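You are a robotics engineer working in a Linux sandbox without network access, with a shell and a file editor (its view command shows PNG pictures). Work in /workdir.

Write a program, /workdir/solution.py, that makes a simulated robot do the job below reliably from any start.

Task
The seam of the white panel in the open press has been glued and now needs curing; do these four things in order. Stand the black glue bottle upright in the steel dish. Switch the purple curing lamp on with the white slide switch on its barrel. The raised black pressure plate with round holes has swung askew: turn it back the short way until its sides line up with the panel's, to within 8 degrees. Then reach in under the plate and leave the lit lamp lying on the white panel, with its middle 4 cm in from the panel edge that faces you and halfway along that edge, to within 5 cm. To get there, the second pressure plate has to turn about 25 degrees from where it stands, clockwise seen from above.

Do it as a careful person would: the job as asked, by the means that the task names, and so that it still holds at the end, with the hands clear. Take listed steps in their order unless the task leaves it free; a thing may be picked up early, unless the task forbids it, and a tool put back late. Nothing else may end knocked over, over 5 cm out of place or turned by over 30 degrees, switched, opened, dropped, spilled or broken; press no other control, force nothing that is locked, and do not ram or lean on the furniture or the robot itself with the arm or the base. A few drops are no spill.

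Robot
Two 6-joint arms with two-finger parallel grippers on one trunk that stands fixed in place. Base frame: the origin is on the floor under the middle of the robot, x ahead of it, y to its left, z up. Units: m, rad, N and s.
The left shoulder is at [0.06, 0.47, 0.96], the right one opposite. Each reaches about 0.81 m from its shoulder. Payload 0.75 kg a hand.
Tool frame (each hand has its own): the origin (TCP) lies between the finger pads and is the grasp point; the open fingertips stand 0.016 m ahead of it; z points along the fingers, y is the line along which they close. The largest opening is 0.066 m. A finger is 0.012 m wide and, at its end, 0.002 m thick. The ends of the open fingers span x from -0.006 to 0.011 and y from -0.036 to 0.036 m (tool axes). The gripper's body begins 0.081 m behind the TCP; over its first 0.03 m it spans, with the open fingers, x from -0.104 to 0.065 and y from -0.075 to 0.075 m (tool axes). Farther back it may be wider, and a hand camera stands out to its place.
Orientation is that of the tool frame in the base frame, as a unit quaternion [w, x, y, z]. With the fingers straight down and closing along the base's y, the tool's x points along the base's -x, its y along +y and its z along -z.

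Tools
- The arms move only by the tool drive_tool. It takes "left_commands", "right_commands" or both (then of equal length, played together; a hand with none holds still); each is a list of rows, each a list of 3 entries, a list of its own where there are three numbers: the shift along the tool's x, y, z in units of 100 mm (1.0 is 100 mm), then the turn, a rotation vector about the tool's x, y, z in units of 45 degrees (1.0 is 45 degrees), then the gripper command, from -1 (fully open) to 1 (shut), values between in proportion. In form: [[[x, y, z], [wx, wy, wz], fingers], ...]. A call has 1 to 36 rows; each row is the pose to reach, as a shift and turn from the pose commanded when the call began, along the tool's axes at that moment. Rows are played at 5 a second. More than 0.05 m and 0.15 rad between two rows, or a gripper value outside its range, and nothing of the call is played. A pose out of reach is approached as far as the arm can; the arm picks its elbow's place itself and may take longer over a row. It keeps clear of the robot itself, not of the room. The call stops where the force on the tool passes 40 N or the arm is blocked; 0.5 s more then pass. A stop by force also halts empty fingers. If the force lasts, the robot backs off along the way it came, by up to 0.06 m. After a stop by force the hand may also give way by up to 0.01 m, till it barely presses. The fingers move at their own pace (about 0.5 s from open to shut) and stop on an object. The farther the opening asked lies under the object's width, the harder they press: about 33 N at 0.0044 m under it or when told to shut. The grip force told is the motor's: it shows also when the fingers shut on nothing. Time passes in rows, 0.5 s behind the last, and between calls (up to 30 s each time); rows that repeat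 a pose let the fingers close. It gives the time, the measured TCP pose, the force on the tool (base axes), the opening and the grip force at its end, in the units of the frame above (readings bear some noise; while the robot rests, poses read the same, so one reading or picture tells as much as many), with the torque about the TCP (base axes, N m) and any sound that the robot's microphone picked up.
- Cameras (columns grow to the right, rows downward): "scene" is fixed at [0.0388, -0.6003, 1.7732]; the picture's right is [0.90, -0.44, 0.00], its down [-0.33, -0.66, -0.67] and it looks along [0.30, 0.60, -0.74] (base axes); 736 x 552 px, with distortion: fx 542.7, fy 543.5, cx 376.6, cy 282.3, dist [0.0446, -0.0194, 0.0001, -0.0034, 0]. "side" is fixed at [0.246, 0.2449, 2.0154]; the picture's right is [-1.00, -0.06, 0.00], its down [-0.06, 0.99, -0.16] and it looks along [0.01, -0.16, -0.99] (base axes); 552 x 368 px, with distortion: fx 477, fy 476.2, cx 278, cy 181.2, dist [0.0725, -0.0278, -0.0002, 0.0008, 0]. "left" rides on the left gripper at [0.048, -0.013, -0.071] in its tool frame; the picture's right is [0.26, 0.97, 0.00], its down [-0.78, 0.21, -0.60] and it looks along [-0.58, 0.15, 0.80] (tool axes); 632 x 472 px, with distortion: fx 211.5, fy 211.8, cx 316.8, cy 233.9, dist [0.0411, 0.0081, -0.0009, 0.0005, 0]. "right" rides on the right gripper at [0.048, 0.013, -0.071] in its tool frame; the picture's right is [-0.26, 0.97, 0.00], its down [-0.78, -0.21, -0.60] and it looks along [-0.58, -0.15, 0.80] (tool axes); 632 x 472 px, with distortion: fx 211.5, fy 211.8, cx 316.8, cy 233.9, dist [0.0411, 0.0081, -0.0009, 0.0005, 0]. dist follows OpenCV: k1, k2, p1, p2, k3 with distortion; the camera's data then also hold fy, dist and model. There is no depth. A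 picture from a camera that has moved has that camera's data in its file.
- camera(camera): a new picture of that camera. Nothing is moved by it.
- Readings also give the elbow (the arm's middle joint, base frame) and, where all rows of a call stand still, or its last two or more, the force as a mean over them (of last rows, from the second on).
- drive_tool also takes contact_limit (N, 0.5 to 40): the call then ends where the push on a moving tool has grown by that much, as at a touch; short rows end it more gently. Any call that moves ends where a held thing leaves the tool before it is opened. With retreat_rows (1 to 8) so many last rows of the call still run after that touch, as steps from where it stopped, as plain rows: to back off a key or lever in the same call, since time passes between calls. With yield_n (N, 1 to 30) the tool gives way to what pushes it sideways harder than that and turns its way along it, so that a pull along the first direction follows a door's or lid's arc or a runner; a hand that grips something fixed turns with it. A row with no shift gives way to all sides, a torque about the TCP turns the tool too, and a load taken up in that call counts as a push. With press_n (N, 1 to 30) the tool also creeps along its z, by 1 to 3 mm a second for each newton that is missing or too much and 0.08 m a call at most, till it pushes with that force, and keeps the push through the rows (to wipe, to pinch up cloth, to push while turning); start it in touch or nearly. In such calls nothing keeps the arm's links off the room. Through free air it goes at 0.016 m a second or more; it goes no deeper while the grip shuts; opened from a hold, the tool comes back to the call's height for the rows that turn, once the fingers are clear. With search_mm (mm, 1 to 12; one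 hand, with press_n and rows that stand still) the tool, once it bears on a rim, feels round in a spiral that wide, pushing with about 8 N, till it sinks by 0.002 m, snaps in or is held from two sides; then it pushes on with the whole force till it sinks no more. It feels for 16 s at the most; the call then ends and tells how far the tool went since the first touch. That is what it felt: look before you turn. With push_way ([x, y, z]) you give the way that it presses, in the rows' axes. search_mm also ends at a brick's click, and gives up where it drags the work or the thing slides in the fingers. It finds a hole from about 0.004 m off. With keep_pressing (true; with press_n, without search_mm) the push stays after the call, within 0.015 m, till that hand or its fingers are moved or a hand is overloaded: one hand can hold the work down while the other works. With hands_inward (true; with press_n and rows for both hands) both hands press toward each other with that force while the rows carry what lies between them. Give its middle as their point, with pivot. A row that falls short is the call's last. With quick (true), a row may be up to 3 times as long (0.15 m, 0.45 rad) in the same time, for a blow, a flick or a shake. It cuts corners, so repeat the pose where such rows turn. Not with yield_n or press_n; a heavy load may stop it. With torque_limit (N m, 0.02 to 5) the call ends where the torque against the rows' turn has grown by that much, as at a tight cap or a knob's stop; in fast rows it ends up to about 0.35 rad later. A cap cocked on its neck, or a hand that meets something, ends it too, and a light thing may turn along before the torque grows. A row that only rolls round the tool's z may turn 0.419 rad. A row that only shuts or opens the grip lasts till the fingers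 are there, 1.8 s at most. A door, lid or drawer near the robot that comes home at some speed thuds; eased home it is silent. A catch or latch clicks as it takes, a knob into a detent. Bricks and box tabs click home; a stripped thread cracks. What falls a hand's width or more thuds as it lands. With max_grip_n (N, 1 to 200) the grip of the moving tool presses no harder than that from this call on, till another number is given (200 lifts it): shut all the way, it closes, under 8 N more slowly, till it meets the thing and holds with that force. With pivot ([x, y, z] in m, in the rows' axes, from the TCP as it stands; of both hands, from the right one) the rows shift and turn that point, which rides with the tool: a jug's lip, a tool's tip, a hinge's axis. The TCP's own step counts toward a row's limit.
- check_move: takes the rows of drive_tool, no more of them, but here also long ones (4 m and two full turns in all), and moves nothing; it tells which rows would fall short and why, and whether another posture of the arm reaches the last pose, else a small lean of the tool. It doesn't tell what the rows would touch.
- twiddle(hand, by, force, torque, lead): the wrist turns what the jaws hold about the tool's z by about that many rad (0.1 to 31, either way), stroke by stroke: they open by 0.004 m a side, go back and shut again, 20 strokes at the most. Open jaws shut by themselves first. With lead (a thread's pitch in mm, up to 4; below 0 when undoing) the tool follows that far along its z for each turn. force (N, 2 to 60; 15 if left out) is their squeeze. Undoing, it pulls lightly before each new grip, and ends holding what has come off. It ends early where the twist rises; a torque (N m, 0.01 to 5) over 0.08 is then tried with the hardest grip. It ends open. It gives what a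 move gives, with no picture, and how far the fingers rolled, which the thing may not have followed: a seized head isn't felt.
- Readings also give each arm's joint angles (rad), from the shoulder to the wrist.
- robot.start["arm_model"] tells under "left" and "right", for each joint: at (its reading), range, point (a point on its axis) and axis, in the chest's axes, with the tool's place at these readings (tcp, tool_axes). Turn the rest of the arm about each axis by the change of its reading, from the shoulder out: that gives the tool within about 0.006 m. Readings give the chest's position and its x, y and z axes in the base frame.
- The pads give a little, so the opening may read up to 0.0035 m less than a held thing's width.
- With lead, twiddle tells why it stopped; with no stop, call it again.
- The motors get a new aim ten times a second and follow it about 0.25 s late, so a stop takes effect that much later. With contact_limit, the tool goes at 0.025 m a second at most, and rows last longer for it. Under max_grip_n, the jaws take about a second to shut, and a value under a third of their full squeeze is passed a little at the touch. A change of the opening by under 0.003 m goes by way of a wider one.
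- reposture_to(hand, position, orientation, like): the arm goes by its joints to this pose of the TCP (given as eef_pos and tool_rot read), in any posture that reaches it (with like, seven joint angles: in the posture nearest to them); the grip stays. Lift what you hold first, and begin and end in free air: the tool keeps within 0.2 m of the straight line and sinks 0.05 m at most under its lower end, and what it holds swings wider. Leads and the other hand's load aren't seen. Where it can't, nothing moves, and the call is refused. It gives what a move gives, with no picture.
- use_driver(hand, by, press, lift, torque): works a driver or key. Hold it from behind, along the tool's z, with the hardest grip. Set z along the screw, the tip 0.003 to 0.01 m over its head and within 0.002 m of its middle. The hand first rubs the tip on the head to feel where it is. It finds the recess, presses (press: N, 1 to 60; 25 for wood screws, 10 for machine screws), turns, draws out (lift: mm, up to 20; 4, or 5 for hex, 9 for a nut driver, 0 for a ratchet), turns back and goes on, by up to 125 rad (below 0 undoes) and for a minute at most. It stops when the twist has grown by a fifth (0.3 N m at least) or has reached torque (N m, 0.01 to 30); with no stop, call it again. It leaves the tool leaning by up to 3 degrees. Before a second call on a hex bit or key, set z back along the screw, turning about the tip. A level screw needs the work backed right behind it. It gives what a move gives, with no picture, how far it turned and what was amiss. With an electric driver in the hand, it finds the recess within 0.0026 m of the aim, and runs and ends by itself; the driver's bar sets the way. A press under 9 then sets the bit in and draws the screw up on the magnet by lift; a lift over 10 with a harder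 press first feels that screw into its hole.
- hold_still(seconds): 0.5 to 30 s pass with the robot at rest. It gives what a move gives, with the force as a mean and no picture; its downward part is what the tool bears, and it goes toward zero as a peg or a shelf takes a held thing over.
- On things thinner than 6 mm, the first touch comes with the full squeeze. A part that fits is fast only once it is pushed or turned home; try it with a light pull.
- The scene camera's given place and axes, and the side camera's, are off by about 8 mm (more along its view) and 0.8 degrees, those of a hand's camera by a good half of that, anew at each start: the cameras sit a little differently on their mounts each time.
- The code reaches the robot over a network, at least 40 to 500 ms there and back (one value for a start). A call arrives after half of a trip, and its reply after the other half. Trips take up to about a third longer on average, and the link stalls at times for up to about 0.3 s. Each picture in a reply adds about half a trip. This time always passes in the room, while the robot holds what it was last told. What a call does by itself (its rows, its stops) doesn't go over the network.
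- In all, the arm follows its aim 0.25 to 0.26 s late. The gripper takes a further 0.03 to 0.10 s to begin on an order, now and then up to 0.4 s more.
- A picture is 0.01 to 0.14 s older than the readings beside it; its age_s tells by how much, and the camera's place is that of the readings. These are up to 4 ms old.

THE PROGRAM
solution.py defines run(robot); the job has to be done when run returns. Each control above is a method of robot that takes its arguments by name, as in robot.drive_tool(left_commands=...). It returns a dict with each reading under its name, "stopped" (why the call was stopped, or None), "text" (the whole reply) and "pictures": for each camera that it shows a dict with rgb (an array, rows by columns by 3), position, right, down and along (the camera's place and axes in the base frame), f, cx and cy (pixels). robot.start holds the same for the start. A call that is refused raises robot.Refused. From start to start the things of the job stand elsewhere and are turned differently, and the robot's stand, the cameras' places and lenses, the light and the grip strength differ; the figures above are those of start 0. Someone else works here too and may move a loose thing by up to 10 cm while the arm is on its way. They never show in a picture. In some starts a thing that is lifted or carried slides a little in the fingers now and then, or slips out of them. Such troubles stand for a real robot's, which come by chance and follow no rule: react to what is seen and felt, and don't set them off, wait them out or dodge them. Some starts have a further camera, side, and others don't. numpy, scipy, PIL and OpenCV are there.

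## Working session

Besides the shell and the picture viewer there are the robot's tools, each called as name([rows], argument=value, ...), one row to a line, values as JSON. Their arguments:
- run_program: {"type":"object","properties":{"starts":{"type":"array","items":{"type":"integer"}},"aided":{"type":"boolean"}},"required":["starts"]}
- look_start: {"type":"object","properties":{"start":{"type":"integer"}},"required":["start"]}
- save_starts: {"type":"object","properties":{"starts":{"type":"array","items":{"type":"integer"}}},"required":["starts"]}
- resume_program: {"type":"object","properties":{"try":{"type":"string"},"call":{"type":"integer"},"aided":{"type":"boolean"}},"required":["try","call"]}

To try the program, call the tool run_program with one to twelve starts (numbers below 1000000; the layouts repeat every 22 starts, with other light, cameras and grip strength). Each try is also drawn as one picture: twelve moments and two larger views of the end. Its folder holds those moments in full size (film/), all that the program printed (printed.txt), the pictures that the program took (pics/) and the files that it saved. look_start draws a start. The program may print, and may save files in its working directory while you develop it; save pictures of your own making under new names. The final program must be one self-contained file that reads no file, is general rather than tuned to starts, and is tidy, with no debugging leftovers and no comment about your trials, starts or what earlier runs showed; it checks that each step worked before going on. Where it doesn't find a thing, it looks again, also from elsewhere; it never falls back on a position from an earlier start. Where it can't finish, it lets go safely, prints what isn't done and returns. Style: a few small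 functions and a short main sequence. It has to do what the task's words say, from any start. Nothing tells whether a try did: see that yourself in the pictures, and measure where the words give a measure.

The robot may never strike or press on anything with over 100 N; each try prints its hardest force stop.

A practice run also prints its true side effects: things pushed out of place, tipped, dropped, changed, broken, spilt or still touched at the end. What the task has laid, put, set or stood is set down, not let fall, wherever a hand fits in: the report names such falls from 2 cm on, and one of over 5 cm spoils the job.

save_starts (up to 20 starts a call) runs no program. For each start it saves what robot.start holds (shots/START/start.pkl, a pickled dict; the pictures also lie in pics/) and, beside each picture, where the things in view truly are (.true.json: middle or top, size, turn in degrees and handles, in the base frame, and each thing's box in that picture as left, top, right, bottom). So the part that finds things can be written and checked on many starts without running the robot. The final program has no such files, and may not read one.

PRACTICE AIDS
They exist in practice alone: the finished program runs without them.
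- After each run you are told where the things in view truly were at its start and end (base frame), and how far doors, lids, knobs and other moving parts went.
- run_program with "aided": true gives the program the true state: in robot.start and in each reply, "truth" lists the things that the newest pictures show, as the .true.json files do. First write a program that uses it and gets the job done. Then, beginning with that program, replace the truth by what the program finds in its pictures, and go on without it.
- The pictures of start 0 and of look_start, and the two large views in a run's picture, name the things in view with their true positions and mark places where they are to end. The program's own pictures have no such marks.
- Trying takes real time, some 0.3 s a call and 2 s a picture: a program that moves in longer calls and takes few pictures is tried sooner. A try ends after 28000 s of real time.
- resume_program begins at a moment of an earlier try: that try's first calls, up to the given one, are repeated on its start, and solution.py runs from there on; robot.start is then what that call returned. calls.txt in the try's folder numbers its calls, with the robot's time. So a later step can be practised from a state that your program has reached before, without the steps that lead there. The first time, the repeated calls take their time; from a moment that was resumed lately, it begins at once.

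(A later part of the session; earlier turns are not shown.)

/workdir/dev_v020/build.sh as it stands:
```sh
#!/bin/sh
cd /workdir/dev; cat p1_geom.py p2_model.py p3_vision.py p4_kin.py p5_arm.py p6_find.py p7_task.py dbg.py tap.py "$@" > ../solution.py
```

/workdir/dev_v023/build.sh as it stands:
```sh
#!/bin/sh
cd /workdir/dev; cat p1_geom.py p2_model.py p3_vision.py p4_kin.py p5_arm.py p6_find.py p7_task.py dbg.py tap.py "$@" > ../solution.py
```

View /workdir/m1.png

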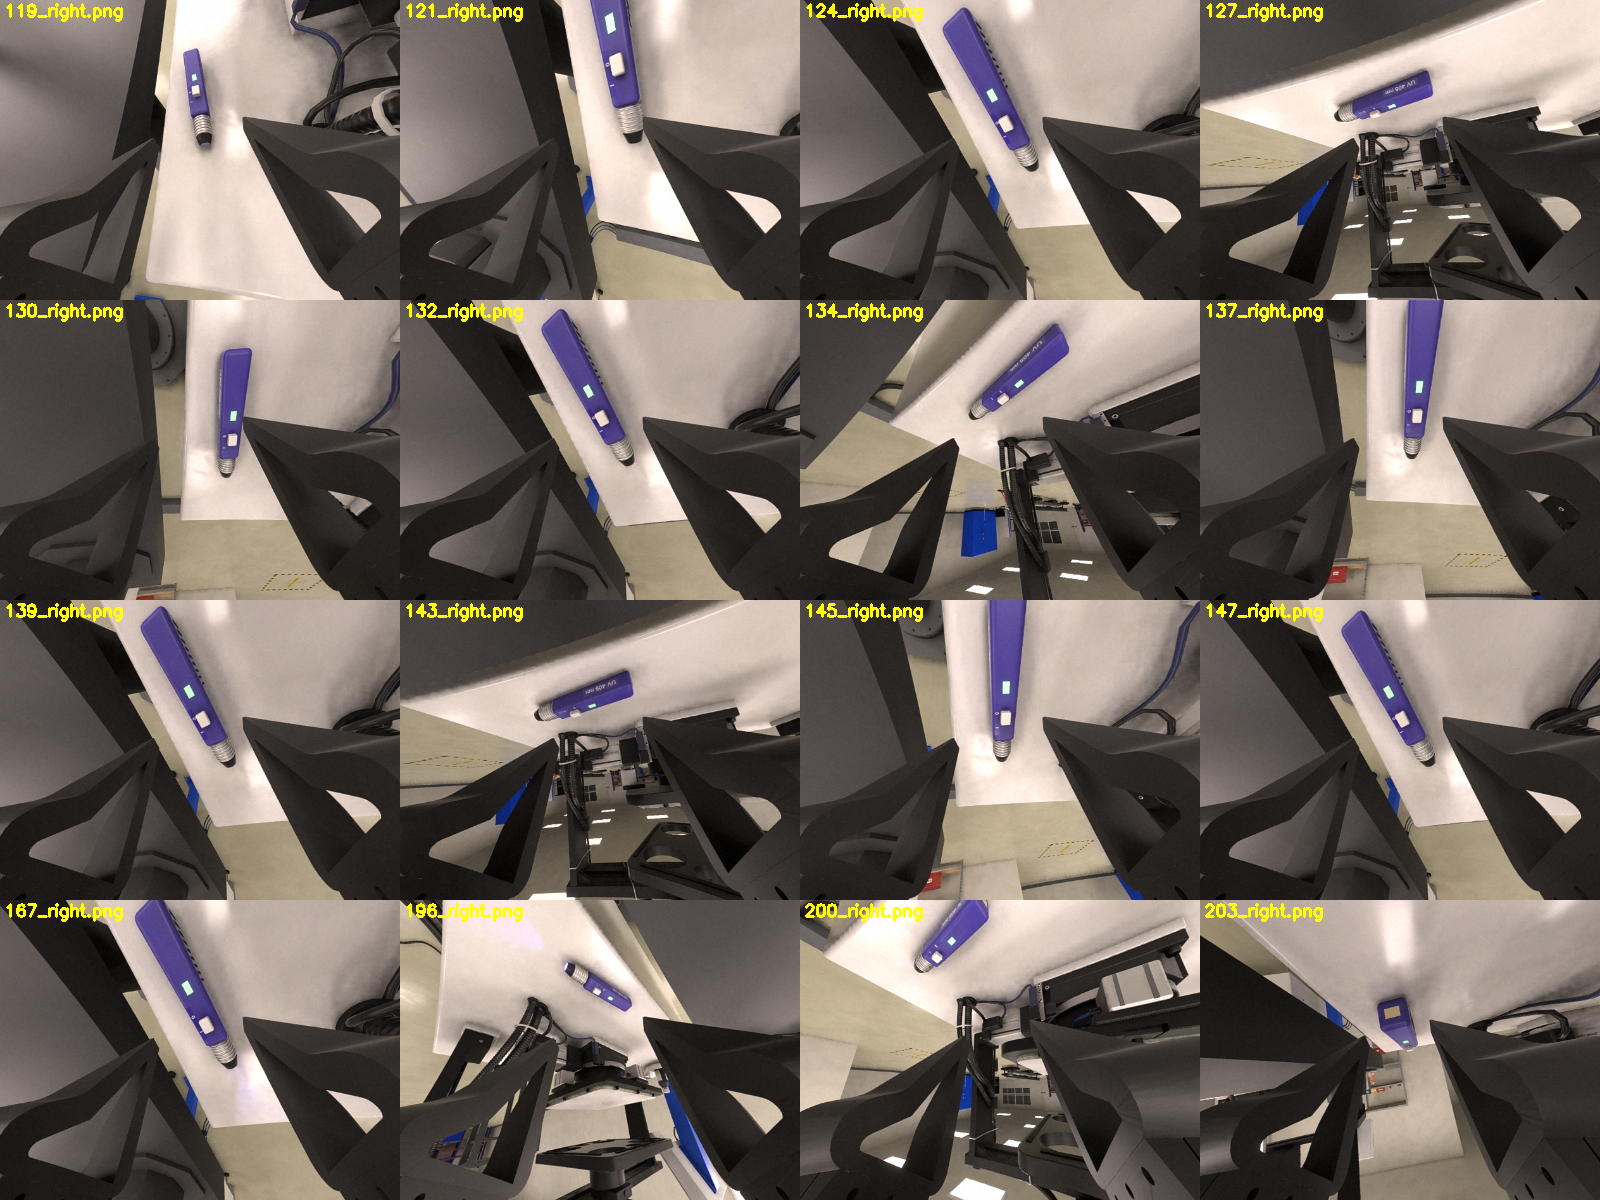

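View /workdir/m2.png

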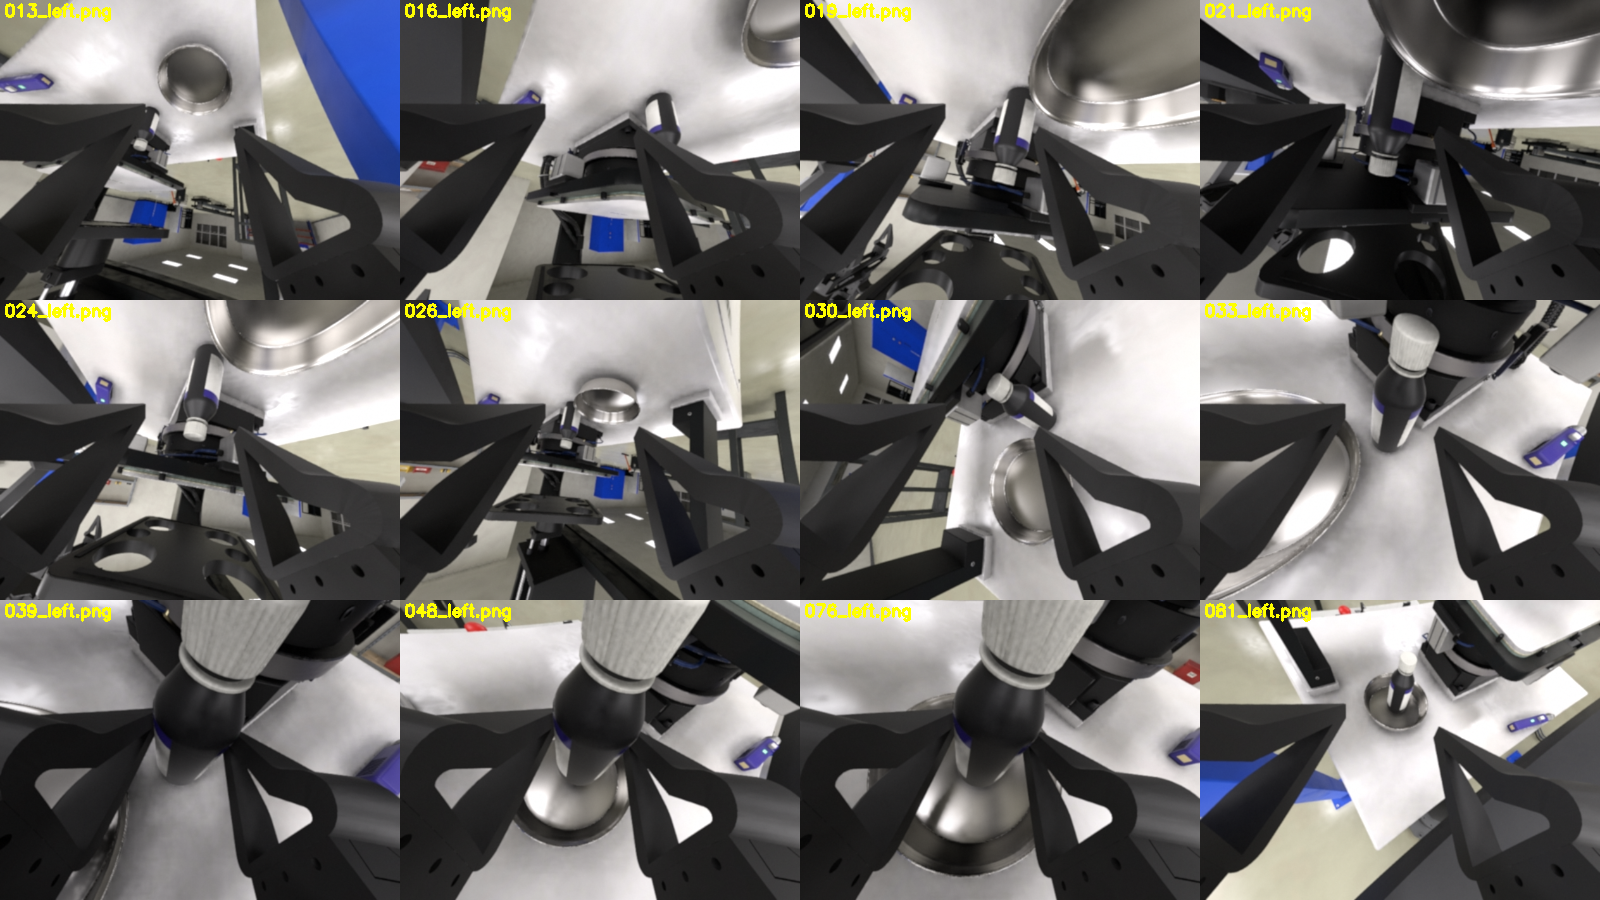

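```bash
cd /workdir/dev && cp ../solution.py /workdir/final_024.py && ./build.sh && cat dbg.py tap.py rl.py rp.py
```

```text
import pickle, warnings
warnings.filterwarnings("ignore", "Gimbal")
LOG = []
NAMES = {LAMP: "lamp", BOTTLE: "bottle", DISH: "dish", PLATE: "plate"}
def say(*a):
    LOG.append(("say", " ".join(map(str, a))))
def ypr(T):
    return Rotation.from_matrix(T[:3, :3] @ TOOL_AXES[:3, :3].T).as_euler("ZYX", degrees=True).round()
def debug(kind, *a):
    if kind == "look":
        arm, view, before, found, share = a
        d = pose_vector(inv(before) @ arm.tool())
        LOG.append(("view", arm.name, view.pose, view.hiders and [(0, f) for _, f in view.hiders], {NAMES.get(b, "press" if b is PRESS else "stand"): f for b, f in arm.places.items()}, arm.held and (NAMES[arm.held[0]], arm.tool() @ arm.held[1]), arm.tool()))
        say("look", sum(e[0] == "view" for e in LOG) - 1, arm.name[0], arm.tool()[:3, 3].round(3), ypr(arm.tool()), "d", round(np.linalg.norm(d[:3]) * 1000, 1), round(np.linalg.norm(d[3:]) * 57.3, 1), round(found), round(share, 2))
    elif kind == "settle":
        say("settle", a[2], round(a[0].miss(a[1]) * 1000, 1), (a[0].friction * 1000).round())
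    elif kind == "route":
        if len(a[2]) > 2: say("route", a[1], len(a[2]))
    elif kind == "plan":
        say("plan", a[0].name, round(a[1] * 1000), a[2][:3, 3].round(3), ypr(a[2]), "to", a[3][:3, 3].round(3), round(np.degrees(yaw_of(a[3]))))
    elif kind == "seen":
        b, f, places = a
        say("  seen", NAMES[b], f[:3, 3].round(3), round(np.degrees(yaw_of(f)), 1), round(f[2, 2], 2))
    elif kind == "down":
        say("down", ((a[0].tool()[:3, 3] - a[1]) * 1000).round(1), round(a[2] * 1000))
    elif kind == "push":
        say("push", ((a[0].tool() - a[1])[:3, 3] * 1000).round(1))
    elif kind == "step":
        say("PRINT STEP", a[0])
    elif kind == "grip":
        say("grip", a[0].opening)
    elif kind == "plate":
        say("    plate", round(a[0]), round(np.degrees(yaw_of(a[1])), 1))
    elif kind in ("bottle", "lamp", "dish"):
        say("    " + kind, *[np.round(v, 2).tolist() for v in a])
    else:
        say(kind, *[np.round(v, 1 if kind == "hand" else 2).tolist() for v in a])
class Tap:
    def __init__(self, robot):
        self.robot, self.start, self.truth = robot, robot.start, robot.start.get("truth")
        self.Refused = robot.Refused
    def __getattr__(self, name):
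        def call(**k):
            r = getattr(self.robot, name)(**k)
            LOG.append((name, k, r))
            if r.get("truth"): self.truth = r["truth"]
            if r.get("stopped"): say("STOPPED", r["text"][:400])
            return r
        return call
def named(things):
    o = {}
    for t in things:
        for k, n in dict(bottle='glue bottle', dish='dish', lamp='curing lamp', plate='pressure plate', panel='cover panel', switch='lamp switch').items():
            if t['name'].endswith(n): o[k] = t
    return o
def true_places(things):
    tr = named(things); base = inv(flat_pose(*tr['panel']['centre'][:2]))
    places = {PRESS: np.eye(4), STAND: base, PLATE: flat_pose(0, 0, 0, np.radians(tr['plate']['now']))}
    for k, b in (('bottle', BOTTLE), ('dish', DISH), ('lamp', LAMP)):
        if k in tr: places[b] = base @ flat_pose(*tr[k]['centre'][:2], .8, np.radians(tr[k]['yaw']))
    return places

plain_run, plain_print = run, print
def print(*a):
    say("PRINT", *a)
    if not str(a[0]).startswith("STEP"): plain_print(*a)
def run(robot):
    try:
        plain_run(Tap(robot))
    finally:
        pickle.dump((robot.start, LOG), open("log.pkl", "wb"))
        open("say.txt", "w").write("\n".join(e[1] for e in LOG if e[0] == "say"))
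# replay the hand looks of logged runs through the current code
from mock import *
import pickle,types
g=load('p6_find.py','p7_task.py','dbg.py');globals().update(g)
BODY=dict(press=PRESS,stand=STAND,plate=PLATE,lamp=LAMP,bottle=BOTTLE,dish=DISH)
RUNS=['009_start0','009_start19']+[f'010_start{k}' for k in range(1,7)]
def replay(run,fn):
    st,L=pickle.load(open(f'/workdir/runs/{run}/log.pkl','rb'))
    rb=types.SimpleNamespace(start=st);first=[e for e in L if e[0]=='view'][0]
    places=Places();arms={n:Arm(rb,n,places) for n in('left','right')}
    arms['left'].other,arms['right'].other=arms['right'],arms['left'];places[STAND]=first[4]['stand'];i=0
    for e in L:
        if e[0]=='drive_tool':
            a=arms['left' if 'left_commands' in e[1] else 'right'];q=a.reading;t=a.tool();a.read(e[2])
            a.spread=a.spread+.02*min(max(np.linalg.norm((a.tool()-t)[:3,3]),.3*abs(a.reading-q).max()),1)*DRIFT_SPREAD
        elif e[0]=='camera': rb.camera=lambda camera,r=e[2]:r
        elif e[0]=='view':
            a=arms[e[1]];places.clear();places.update({BODY[k]:f for k,f in e[4].items()})
            a.held=e[5] and (BODY[e[5][0]],inv(e[6])@e[5][1]);fn(i,a,e);i+=1
def stats(run):
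    R=[]
    def fn(i,a,e):
        got=[];g['debug']=lambda k,*x:got.append(x) if k=='look' else 0
        v=a.look();_,_,before,found,share=got[-1];d=pose_vector(inv(before)@a.tool());o=pose_vector(inv(e[6])@a.tool())
        R.append((i,found,share,np.linalg.norm(d[:3])*1e3,np.linalg.norm(d[3:])*57,np.linalg.norm(o[:3])*1e3))
    replay(run,fn);return np.array(R)
if __name__=='__main__':
    A=[]
    for run in sys.argv[1:] or RUNS:
        R=stats(run);A.append(R)
        print(run,' '.join(f'{r[0]:.0f}:{r[1]:.0f}/{r[2]*100:.0f}/{r[3]:.0f}/{r[5]:.0f}' for r in R if r[2]<.6 or r[3]==0 or r[5]>5 or (r[3]>6 and r[1]<150)),flush=True)
    A=np.vstack(A);print(len(A),'share pct',np.percentile(A[:,2],[5,25,50,75]).round(2),'rejected',(A[:,3]==0).sum(),'median d',np.median(A[A[:,3]>0,3]).round(2))
# rp.py RUN i j k ... : overlay of the program's belief on its hand views
from mock import *
import pickle
from mont import mont
g=load('p6_find.py','dbg.py');globals().update(g)
BODY=dict(press=PRESS,stand=STAND,plate=PLATE,lamp=LAMP,bottle=BOTTLE,dish=DISH)
def views(run):
    st,L=pickle.load(open(f'/workdir/runs/{run}/log.pkl','rb'));V=[]
    for e in L:
        if e[0]=='camera': pic=e[2]['pictures'][e[1]['camera']]
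        elif e[0]=='view':
            v=View(pic);v.name=e[1];v.pose=e[2];v.places={BODY[k]:f for k,f in e[4].items()};v.held=e[5] and (BODY[e[5][0]],e[5][1]);v.tool=e[6]
            v.hiders=list(zip([FINGER,OTHER_FINGER,FINGER,OTHER_FINGER,PALM,LENS,FOREARM,UPPER_ARM],[f for _,f in e[3]]));V.append(v)
    return V
def wire(v,scene,sc=2,gam=.55):
    im=cv2.resize((255*np.clip(v.rgb/1.1,0,1)**gam).astype(np.uint8),None,fx=sc,fy=sc,interpolation=cv2.INTER_CUBIC)
    for b,f in scene:
        P=apply(inv(v.pose)@f,b.points);k=P[:,2]>.02
        if b is PRESS: k&=~np.isnan(b.shades[b.part])
        for u,i in zip((v.pixels(P[k])+.5)*sc-.5,b.part[k]):
            if abs(u).max()<5000: cv2.circle(im,(int(u[0]),int(u[1])),1,[(255,0,0),(0,255,0),(0,160,255),(255,255,0),(255,0,255)][i%5],-1)
    return im
if __name__=='__main__':
    V=views(sys.argv[1]);I=[int(a) for a in sys.argv[2:]]
    mont([wire(V[i],list(V[i].places.items())+V[i].hiders[:2]+([V[i].held] if V[i].held else [])) for i in I],'/workdir/m0.png',2 if len(I)<=4 else 3,800 if len(I)<=4 else 600,1)
```

run_program(starts=[71,66,73], aided=true)

```text
start 71: the program ran to its end; ended at 420 s after 242 calls; force stops 0; side effects: none; picture: runs/025_start71/film.png
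truly, at the start (base frame, m): glue bottle middle [0.271, 0.14, 0.861], turned 99.0 degrees; kitting dish middle [0.401, 0.392, 0.821], turned -88.0 degrees; curing lamp switch middle [0.356, -0.1, 0.83], slid to 0.0 (shut 0.0, open 0.008); second pressure plate middle [0.504, 0.043, 1.109], turned to 25.0 degrees (shut 0.0, open 360.0); curing lamp middle [0.358, -0.092, 0.813], turned -108.0 degrees; finished cover panel middle [0.504, 0.043, 0.981], turned 0.0 degrees; lid middle [0.271, 0.14, 0.918], turned 99.0 degrees
truly, at the end (base frame, m): glue bottle middle [0.398, 0.385, 0.875], turned 134.0 degrees; kitting dish middle [0.401, 0.392, 0.821], turned -88.0 degrees; curing lamp switch middle [0.427, 0.046, 1.016], slid to 0.008 (shut 0.0, open 0.008); second pressure plate middle [0.504, 0.043, 1.109], turned to 0.6 degrees (shut 0.0, open 360.0); curing lamp middle [0.411, 0.046, 0.999], turned 1.0 degrees; finished cover panel middle [0.504, 0.043, 0.981], turned 0.0 degrees; lid middle [0.398, 0.385, 0.932], turned 134.0 degrees; second back lifting shoe middle [0.504, 0.183, 0.968], slid to -0.0 (shut 0.0, open 0.022); second left lifting shoe middle [0.364, 0.043, 0.968], slid to -0.0 (shut 0.0, open 0.022); second press ram middle [0.502, 0.043, 1.217], slid to 0.11 (shut -0.008, open 0.11); second front lifting shoe middle [0.504, -0.097, 0.968], slid to -0.0 (shut 0.0, open 0.022); second turntable middle [0.504, 0.043, 0.944], turned to 0.0 degrees (shut 0.0, open 360.0)
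truly, parts that move: curing lamp switch slides from 0 (shut) to 8 (open) mm: 0 at the start, 0 to 8 on the way, 8 at the end; second pressure plate turns from 0 (shut) to 360 (open) degrees: 25 at the start, 0.6 to 25 on the way, 0.6 at the end; second left lifting shoe slides from 0 (shut) to 22 (open) mm: -0 at the start, -0 to -0 on the way, -0 at the end; second press ram slides from -8 (shut) to 110 (open) mm: 110 at the start, 110 to 110 on the way, 110 at the end; second turntable turns from 0 (shut) to 360 (open) degrees: 0 at the start, 0 to 0 on the way, 0 at the end; second back lifting shoe slides from 0 (shut) to 22 (open) mm: -0 at the start, -0 to -0 on the way, -0 at the end; second front lifting shoe slides from 0 (shut) to 22 (open) mm: -0 at the start, -0 to -0 on the way, -0 at the end
Setback: the thing has been moved.
Setback: the thing has been moved.
Setback: the thing is not in front of the hand.
Setback: the thing has been moved.

start 66: the program ran to its end; ended at 357 s after 207 calls; force stops 0; side effects: none; picture: runs/025_start66/film.png
truly, at the start (base frame, m): glue bottle middle [0.302, 0.158, 0.861], turned -55.0 degrees; kitting dish middle [0.42, 0.308, 0.821], turned 135.0 degrees; curing lamp switch middle [0.314, -0.14, 0.83], slid to 0.0 (shut 0.0, open 0.008); second pressure plate middle [0.504, -0.007, 1.109], turned to 25.0 degrees (shut 0.0, open 360.0); curing lamp middle [0.322, -0.14, 0.813], turned 178.0 degrees; finished cover panel middle [0.504, -0.007, 0.981], turned 0.0 degrees; lid middle [0.302, 0.158, 0.918], turned -55.0 degrees; second front lifting shoe middle [0.504, -0.147, 0.968], slid to -0.0 (shut 0.0, open 0.022); second back lifting shoe middle [0.504, 0.133, 0.968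], slid to -0.0 (shut 0.0, open 0.022)
truly, at the end (base frame, m): glue bottle middle [0.418, 0.304, 0.875], turned -30.0 degrees; kitting dish middle [0.42, 0.308, 0.821], turned 135.0 degrees; curing lamp switch middle [0.428, -0.007, 1.016], slid to 0.008 (shut 0.0, open 0.008); second pressure plate middle [0.504, -0.007, 1.109], turned to -2.5 degrees (shut 0.0, open 360.0); curing lamp middle [0.412, -0.007, 0.999], turned 0.0 degrees; finished cover panel middle [0.504, -0.007, 0.981], turned 0.0 degrees; lid middle [0.418, 0.304, 0.932], turned -30.0 degrees; second front lifting shoe middle [0.504, -0.147, 0.968], slid to -0.0 (shut 0.0, open 0.022); second back lifting shoe middle [0.504, 0.133, 0.968], slid to -0.0 (shut 0.0, open 0.022); second left lifting shoe middle [0.364, -0.007, 0.968], slid to -0.0 (shut 0.0, open 0.022); second press ram middle [0.502, -0.007, 1.217], slid to 0.11 (shut -0.008, open 0.11)
truly, parts that move: curing lamp switch slides from 0 (shut) to 8 (open) mm: 0 at the start, 0 to 8 on the way, 8 at the end; second pressure plate turns from 0 (shut) to 360 (open) degrees: 25 at the start, -2.5 to 25 on the way, -2.5 at the end; second front lifting shoe slides from 0 (shut) to 22 (open) mm: -0 at the start, -0 to -0 on the way, -0 at the end; second back lifting shoe slides from 0 (shut) to 22 (open) mm: -0 at the start, -0 to -0 on the way, -0 at the end; second left lifting shoe slides from 0 (shut) to 22 (open) mm: -0 at the start, -0 to -0 on the way, -0 at the end; second press ram slides from -8 (shut) to 110 (open) mm: 110 at the start, 110 to 110 on the way, 110 at the end; second turntable turns from 0 (shut) to 360 (open) degrees: 0 at the start, 0 to 0 on the way, -0 at the end

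start 73: the program ran to its end; ended at 492 s after 248 calls; force stops 0; side effects: none; picture: runs/025_start73/film.png
truly, at the start (base frame, m): glue bottle middle [0.436, 0.089, 0.861], turned 43.0 degrees; kitting dish middle [0.39, 0.264, 0.821], turned 115.0 degrees; curing lamp switch middle [0.247, -0.154, 0.83], slid to 0.0 (shut 0.0, open 0.008); second pressure plate middle [0.504, -0.057, 1.109], turned to 25.0 degrees (shut 0.0, open 360.0); curing lamp middle [0.249, -0.146, 0.813], turned -103.0 degrees; finished cover panel middle [0.504, -0.057, 0.981], turned 0.0 degrees; second full-turn button middle [0.532, 0.419, 1.223], slid to -0.0 (shut 0.0, open 0.004); second speed switch middle [0.54, 0.504, 1.227], turned to 90.0 degrees (shut 0.0, open 90.0); second front lifting shoe middle [0.504, -0.197, 0.968], slid to -0.0 (shut 0.0, open 0.022); lid middle [0.436, 0.089, 0.918], turned 43.0 degrees; second back lifting shoe middle [0.504, 0.083, 0.968], slid to -0.0 (shut 0.0, open 0.022)
truly, at the end (base frame, m): glue bottle middle [0.407, 0.272, 0.875], turned 67.0 degrees; kitting dish middle [0.39, 0.264, 0.821], turned 116.0 degrees; curing lamp switch middle [0.428, -0.056, 1.016], slid to 0.008 (shut 0.0, open 0.008); second pressure plate middle [0.504, -0.057, 1.109], turned to 2.1 degrees (shut 0.0, open 360.0); curing lamp middle [0.412, -0.057, 0.999], turned 1.0 degrees; finished cover panel middle [0.504, -0.057, 0.981], turned 0.0 degrees; lid middle [0.407, 0.272, 0.932], turned 67.0 degrees; second full-turn button middle [0.532, 0.419, 1.223], slid to -0.0 (shut 0.0, open 0.004); second speed switch middle [0.54, 0.504, 1.227], turned to 90.0 degrees (shut 0.0, open 90.0); second front lifting shoe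 middle [0.504, -0.197, 0.968], slid to -0.0 (shut 0.0, open 0.022); second left lifting shoe middle [0.364, -0.057, 0.968], slid to -0.0 (shut 0.0, open 0.022); second press ram middle [0.502, -0.057, 1.217], slid to 0.11 (shut -0.008, open 0.11); second back lifting shoe middle [0.504, 0.083, 0.968], slid to -0.0 (shut 0.0, open 0.022); second turntable middle [0.504, -0.057, 0.944], turned to -0.0 degrees (shut 0.0, open 360.0)
truly, parts that move: curing lamp switch slides from 0 (shut) to 8 (open) mm: 0 at the start, 0 to 8 on the way, 8 at the end; second pressure plate turns from 0 (shut) to 360 (open) degrees: 25 at the start, 1.8 to 25 on the way, 2.1 at the end; second full-turn button slides from 0 (shut) to 4 (open) mm: -0 at the start, -0 to -0 on the way, -0 at the end; second speed switch turns from 0 (shut) to 90 (open) degrees: 90 at the start, 90 to 90 on the way, 90 at the end; second front lifting shoe slides from 0 (shut) to 22 (open) mm: -0 at the start, -0 to -0 on the way, -0 at the end; second back lifting shoe slides from 0 (shut) to 22 (open) mm: -0 at the start, -0 to -0 on the way, -0 at the end; second left lifting shoe slides from 0 (shut) to 22 (open) mm: -0 at the start, -0 to -0 on the way, -0 at the end; second press ram slides from -8 (shut) to 110 (open) mm: 110 at the start, 110 to 110 on the way, 110 at the end
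Setback: the thing has slipped from its grip.
Setback: the thing has slipped from its grip.
```

```bash
cd /workdir/dev && export OMP_NUM_THREADS=1 OPENBLAS_NUM_THREADS=1 && python ev.py 025 | cut -c1-400; grep -n "" ../runs/025_start71/say.txt | grep -v "plate\|bottle\|dish" | awk -F: '$1>95' | cut -c1-130 | head -130
```

```text
025_start66 35 F27 dn-1.6/12 sw0.14 dn-1.7/26 sw0.92 sw0.92 dn1.4/14 dn0.2/14 | big 3:12.3/89/0.82 10:10.5/115/0.84 17:14.2/136/0.9
025_start71 53 F34 dn0.8/12 dn1.6/13 20:lamp[-9, 39, -8] 21:lamp[9, -43, 7] 23:lamp[-11, 45, -2] 24:lamp[9, -44, 7] sw0.0 dn4.1/22 sw0.79 dn8.6/21 28:lamp[-4, 26, 0] swnan 29:lamp[8, -45, 5] sw0.76 dn8.1/24 32:lamp[-6, 30, 0] swnan swnan 33:lamp[9, -45, 6] 38:lamp[-9, 44, -2] 39:lamp[8, -44, 5] sw0.97 sw0.97 sw0.97 dn0.1/14 | big 42:14.3/149/0.87
025_start73 52 F22 4:dish[16, 10, 0] 5:bottle[-16, 0, 2] 10:dish[-18, -10, 0] dn1.4/14 sw0.1 dn-0.6/22 sw0.96 sw0.96 dn-0./10 dn-0.9/20 dn0.9/18 | big 3:11.6/78/0.59
99:roll 0 0 nan
100:PRINT STEP switching the lamp on
101:look 12 r [-0.198 -0.226  1.021] [59. 65. -1.] d 3.1 0.4 224 0.86
102:    lamp [101, 48]
103:  seen lamp [-0.145 -0.133  0.799] -107.6 1.0
108:roll 0 0 0.04
109:plan left -10 [-0.146 -0.137  0.849] [-108.   50.    0.] to [-0.145 -0.133  0.799] -108
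110:route 0.029 3
111:plan right 10 [-0.148 -0.143  0.819] [ 72.  53. 180.] to [-0.23 -0.2   0.8 ] -80
112:route 0.029 3
113:look 13 r [-0.181 -0.176  0.931] [ 76.  51. 127.] d 3.8 0.7 77 0.84
114:    lamp [101, 64]
115:  seen lamp [-0.145 -0.134  0.8  ] -107.8 1.0
119:roll 0 0 0.04
120:route 0.029 4
121:look 14 r [-0.158 -0.169  0.855] [ 72.  53. 178.] d 2.7 1.7 42 0.76
122:    lamp [190, 124]
123:  seen lamp [-0.147 -0.134  0.803] -106.7 1.0
127:roll 0 0 0.03
128:settle 1 1.4 [ 2. 11.  7.  3.  1.  6.]
129:settle 1 1.7 [ 2. 11.  7.  3.  1.  6.]
130:grip 0.0256
131:look 15 r [-0.151 -0.144  0.822] [  74.   54. -179.] d 0.0 0.0 22 0.81
132:hand [125.2, 120.8] [1.8, -0.4, -0.9, 0.5, -0.8, 0.1]
136:route 0.029 3
137:look 16 r [-0.226 -0.209  0.837] [ 98.  52. 178.] d 0.0 0.0 24 0.6
138:hand [166.4, 166.4] [0.4, 0.2, -0.4, 0.2, 0.6, 0.5]
142:settle 1 1.9 [ 3. 11.  7.  5.  1.  6.]
143:down [0.2 0.1 1.6] 13
144:look 17 r [-0.228 -0.211  0.82 ] [ 99.  52. 179.] d 0.0 0.0 22 0.59
145:hand [164.7, 166.8] [0.4, 0.2, -0.2, 0.4, -1.3, 0.1]
149:route 0.029 3
150:look 18 r [-0.212 -0.307  0.892] [ 99.  35. 179.] d 2.3 0.5 90 0.84
151:    lamp [115, 47]
152:  seen lamp [-0.23  -0.195  0.798] -81.1 1.0
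156:roll 0 0 0.0
157:plan right 30 [-0.229 -0.205  0.847] [ 114.   80. -150.] to [-0.23  -0.195  0.798] -81
158:route 0.029 3
159:look 19 r [-0.225 -0.259  0.872] [ 129.   67. -143.] d 2.6 0.6 110 0.92
160:    lamp [97, 42]
161:  seen lamp [-0.228 -0.197  0.802] -81.4 1.0
165:roll 0 -9 0.04
166:look 20 r [-0.229 -0.207  0.881] [ 114.   80. -150.] d 0.8 0.4 121 0.91
167:    lamp [62, 60]
168:    lamp [115, 79, 67, 65, 62, 60, 60, 60]
169:  seen lamp [-0.237 -0.158  0.794] 98.4 1.0
173:roll 1.0 1.0 nan
174:PRINT Setback: the thing has been moved.
175:route 0.029 3
176:look 21 r [-0.316 -0.163  0.915] [-2. 50. -2.] d 2.2 0.8 171 0.85
177:    lamp [121, 94]
178:  seen lamp [-0.228 -0.201  0.801] -81.8 1.0
182:roll 0 0 0.16
183:plan right 30 [-0.227 -0.211  0.849] [ 113.   80. -150.] to [-0.228 -0.201  0.801] -82
184:route 0.029 3
185:look 22 r [-0.26  -0.197  0.888] [-25.  86.  46.] d 3.3 0.5 112 0.82
186:    lamp [107, 70]
187:  seen lamp [-0.226 -0.202  0.796] -81.5 1.0
191:roll 0 0 0.0
192:look 23 r [-0.225 -0.21   0.886] [ 110.   80. -153.] d 0.9 0.3 123 0.91
193:    lamp [75, 65]
194:    lamp [95, 77, 77, 75, 70, 63, 57, 21]
195:  seen lamp [-0.237 -0.157  0.794] 98.3 1.0
199:roll 1.0 1.0 nan
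200:PRINT Setback: the thing has been moved.
201:route 0.029 3
202:look 24 r [-0.315 -0.164  0.919] [-1. 50. -1.] d 3.1 0.7 172 0.87
203:    lamp [121, 87]
204:  seen lamp [-0.228 -0.201  0.801] -81.9 1.0
208:roll 0 0 0.15
209:plan right 30 [-0.227 -0.211  0.849] [ 113.   80. -150.] to [-0.228 -0.201  0.801] -82
210:route 0.029 3
211:look 25 r [-0.238 -0.214  0.881] [-28.  82.  37.] d 2.2 0.3 81 0.96
212:    lamp [153, 93]
213:  seen lamp [-0.227 -0.198  0.799] -82.0 1.0
217:roll 0 0 0.04
218:look 26 r [-0.224 -0.211  0.883] [ 112.   80. -151.] d 1.1 0.3 118 0.91
219:    lamp [56, 16]
220:  seen lamp [-0.229 -0.198  0.798] -81.2 1.0
224:roll 0 0 0.0
225:switch 0.0
226:settle 2 1.5 [ 2. 17.  7.  5.  1.  6.]
227:down [0.7 0.  4.1] 22
228:look 27 r [-0.225 -0.225  0.881] [ 110.   80. -154.] d 0.4 0.2 115 0.91
229:    lamp [69, 57]
230:    lamp [145, 119, 98, 95, 69, 67, 53, 51]
231:  seen lamp [-0.229 -0.208  0.795] -81.3 1.0
235:roll 0 0 0.79
236:switch 0.79
237:settle 1 1.8 [ 2. 16.  8.  4.  5.  6.]
238:down [1.5 2.3 8.6] 21
239:look 28 r [-0.226 -0.23   0.881] [ 114.   80. -150.] d 0.2 0.1 117 0.92
240:    lamp [61, 42]
241:  seen lamp [-0.233 -0.182  0.795] 98.1 1.0
245:roll 1.0 1.0 nan
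246:switch nan
247:route 0.029 3
248:look 29 r [-0.31  -0.192  0.916] [-2. 50. -1.] d 3.7 0.7 154 0.81
249:    lamp [119, 94]
250:  seen lamp [-0.225 -0.227  0.8  ] -82.1 1.0
254:roll 0 0 0.97
255:plan right 30 [-0.223 -0.238  0.849] [ 113.   80. -150.] to [-0.225 -0.227  0.8  ] -82
256:route 0.029 3
257:look 30 r [-0.253 -0.197  0.895] [22. 87. 97.] d 3.7 0.6 124 0.9
258:    lamp [137, 105]
259:  seen lamp [-0.225 -0.225  0.8  ] -81.8 1.0
263:roll 0 0 0.93
264:look 31 r [-0.224 -0.238  0.884] [ 111.   80. -152.] d 0.5 0.1 116 0.93
265:    lamp [74, 62]
266:    lamp [122, 104, 99, 72, 70, 63, 62, 60]
267:  seen lamp [-0.227 -0.227  0.794] -81.5 1.0
271:roll 0 0 0.76
272:switch 0.76
273:settle 1 1.8 [ 2. 17.  8.  4.  5.  6.]
274:down [-0.4  2.7  8.1] 24
275:look 32 r [-0.225 -0.249  0.88 ] [ 112.   79. -152.] d 0.4 0.0 111 0.92
276:    lamp [104, 67]
277:  seen lamp [-0.233 -0.197  0.794] 98.4 1.0
281:roll 1.0 1.0 nan
282:switch nan
283:switch nan
284:route 0.029 3
285:look 33 r [-0.31  -0.208  0.916] [-2. 50. -2.] d 3.3 0.6 150 0.83
286:    lamp [125, 94]
287:  seen lamp [-0.224 -0.242  0.8  ] -81.8 1.0
291:roll 0 0 0.96
292:plan right 30 [-0.223 -0.252  0.849] [ 113.   80. -150.] to [-0.224 -0.242  0.8  ] -82
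293:route 0.029 3
294:look 34 r [-0.265 -0.244  0.888] [-17.  86.  50.] d 2.5 0.4 105 0.87
295:    lamp [154, 105]
```

```bash
cd /workdir/dev && grep -n "" ../runs/025_start73/say.txt | grep -v "plate\|lamp\|^[0-9]*:roll" | cut -c1-130 | head -110
```

```text
1:PRINT STEP finding the press
2:press 138.9 [0.49, -0.05] 24.55
3:look 0 l [-0.296  0.341  1.155] [-60.  81.  -8.] d 17.8 2.7 256 0.74
6:    dish 0.91 [-0.11, 0.32] 0.95
7:  seen dish [-0.112  0.32   0.8  ] 0.0 1.0
8:    bottle 7 [32, 29, 27, 26, 24, 24, 23]
9:    bottle 7 []
11:look 1 r [-0.272 -0.248  1.149] [35. 82. -8.] d 13.1 1.1 274 0.83
14:    dish 0.38 [-0.02, -0.24] 0.16
15:    bottle 7 [18]
16:    bottle 7 [-25]
18:PRINT STEP standing the glue bottle in the dish
19:look 2 l [-0.206  0.388  1.032] [-39.  65.   1.] d 6.4 0.7 160 0.6
22:    dish 1.03 [-0.11, 0.32] 1.0
23:  seen dish [-0.112  0.32   0.8  ] 0.0 1.0
24:    bottle 7 [34, 34]
25:    bottle 7 [4, 1, 0]
29:look 3 l [-0.131  0.236  0.921] [ -98.   36. -179.] d 11.6 1.6 78 0.59
32:    dish 0.97 [-0.11, 0.32] 0.5
33:  seen dish [-0.112  0.322  0.8  ] 0.0 1.0
34:    bottle 7 [32, 28, 26, 23]
35:    bottle 7 []
38:look 4 l [-0.176  0.259  0.984] [ 1. 50.  1.] d 0.0 0.0 77 0.5
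40:    dish 0.76 [-0.1, 0.33] 0.8
41:  seen dish [-0.096  0.332  0.8  ] 0.0 1.0
42:    bottle 7 [42, 38, 37, 33, 31, 29, 28]
43:  seen bottle [-0.056  0.152  0.804] 0.0 1.0
45:route 0.029 5
46:plan left 15 [-0.056  0.152  0.864] [-80.  32.  -0.] to [-0.096  0.332  0.814] 24
47:route 0.029 4
48:look 5 l [-0.168  0.208  0.944] [-88.  50. -27.] d 4.7 0.8 203 0.82
51:    dish 0.35 [-0.04, 0.02] 0.17
52:    bottle 1 [52]
53:  seen bottle [-0.072  0.152  0.806] 0.0 1.0
57:route 0.029 3
58:look 6 l [-0.064  0.205  0.895] [-79.  33.   0.] d 1.9 0.7 101 0.71
61:    dish 0.46 [0.13, -0.03] 0.2
62:    bottle 1 [80]
63:  seen bottle [-0.065  0.149  0.802] 0.0 1.0
66:settle 1 1.3 [ 1. 11.  7.  3.  1.  4.]
67:settle 1 1.0 [ 1. 11.  7.  3.  1.  4.]
68:grip 0.0444
69:look 7 l [-0.066  0.149  0.862] [-81.  32.  -1.] d 0.8 0.2 71 0.87
70:hand [81.0, 81.0] [-0.1, 0.3, -0.7, -0.2, -1.2, 0.1]
73:    dish 0.54 [0.12, 0.01] 0.2
76:route 0.02 5
77:look 8 l [-0.085  0.237  0.925] [-71.  31.   2.] d 2.3 0.4 124 0.78
78:hand [85.8, 85.8] [-0.0, -0.0, 0.1, -0.0, 0.1, -0.1]
81:    dish 0.61 [0.1, -0.0] 0.21
84:route 0.029 3
85:look 9 l [-0.096  0.33   0.932] [-56.  33.   0.] d 0.7 0.1 102 0.97
86:hand [67.5, 67.5] [0.0, -0.3, 0.2, 0.0, 0.3, 0.1]
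89:    dish 0.39 [-0.05, -0.2] 0.18
92:route 0.029 4
93:look 10 r [-0.221  0.218  0.96 ] [ 38.  37. 178.] d 1.5 0.6 114 0.87
95:    dish 0.98 [-0.11, 0.32] 0.85
96:  seen dish [-0.114  0.322  0.8  ] 0.0 1.0
98:route 0.029 4
99:settle 0 1.7 [ 1. 11.  7.  3.  1.  4.]
100:down [ 1.7 -1.2  1.4] 14
101:look 11 l [-0.095  0.331  0.875] [-56.  32.   0.] d 0.4 0.1 91 0.96
102:hand [64.8, 55.5] [-0.1, 0.2, -0.3, -0.1, -0.6, 0.1]
104:    dish 0.57 [-0.11, 0.32] 0.25
105:  seen dish [-0.11  0.32  0.8 ] 0.0 1.0
107:route 0.029 4
108:look 12 l [-0.189  0.464  1.033] [-60.  50.  -0.] d 4.8 0.4 227 0.74
111:    dish 0.85 [-0.11, 0.32] 0.79
112:  seen dish [-0.114  0.322  0.8  ] 0.0 1.0
113:    bottle 1 [56]
114:  seen bottle [-0.096  0.33   0.814] 0.0 1.0
118:look 13 r [-0.307 -0.188  1.011] [58. 65. -2.] d 1.4 0.8 173 0.89
121:    dish 0.59 [-0.11, 0.32] 0.79
122:  seen dish [-0.114  0.318  0.8  ] 0.0 1.0
123:    bottle 1 [39]
126:plan right 30 [-0.258 -0.097  0.848] [ 32.  80. 180.] to [-0.254 -0.087  0.799] -103
127:look 14 r [-0.269 -0.126  0.941] [  46.   75. -110.] d 0.9 0.2 113 0.69
130:    dish 0.6 [-0.11, 0.32] 0.39
131:  seen dish [-0.112  0.316  0.8  ] 0.0 1.0
132:    bottle 1 []
135:look 15 r [-0.256 -0.097  0.883] [  32.   80. -180.] d 0.8 0.2 50 0.64
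138:    dish 0.29 [-0.22, 0.0] 0.34
139:    bottle 1 []
142:switch 0.1
143:settle 3 0.6 [ 2. 11.  7.  4.  4.  4.]
144:down [ 1.3  1.8 -0.6] 22
145:look 16 r [-0.262 -0.108  0.878] [  35.   79. -176.] d 0.9 0.3 50 0.67
148:    dish 0.24 [-0.22, -0.01] 0.32
149:    bottle 1 []
152:switch 0.96
153:switch 0.96
155:route 0.029 3
156:plan right 30 [-0.165  0.094  1.11 ] [10. 10.  0.] to [0. 0. 0.] 0
157:route 0.029 4
158:look 17 r [-0.219 -0.     1.105] [35. 10. -1.] d 4.7 0.9 124 0.69
160:    dish 0.0 [-0.36, -0.48] 0.0
161:    bottle 1 []
164:settle 2 1.7 [ 2. 11.  8.  4.  3.  4.]
165:push [-1.9 -0.2  0.1]
166:push [-1.6  2.1  0.5]
167:push [-1.7  0.2 -1. ]
168:push [-1.7  1.4  0.1]
169:push [-1.7  1.1 -1.1]
170:push [-2.1  1.8 -0.2]
171:push [-1.   1.3 -1.8]
172:route 0.029 3
173:look 18 r [-0.224 -0.004  1.212] [ 1. 50.  2.] d 3.8 0.5 141 0.8
175:    dish 0.44 [0.12, 0.41] 0.16
176:    bottle 1 []
180:look 19 r [-0.35  -0.015  0.922] [ -41.   36. -180.] d 1.4 0.4 125 0.88
183:    dish 0.41 [-0.05, 0.03] 0.32
```

```bash
cd /workdir/dev && export OMP_NUM_THREADS=1 OPENBLAS_NUM_THREADS=1 && python rp.py 025_start71 19 20 26 27
```

```text
(no output)
```

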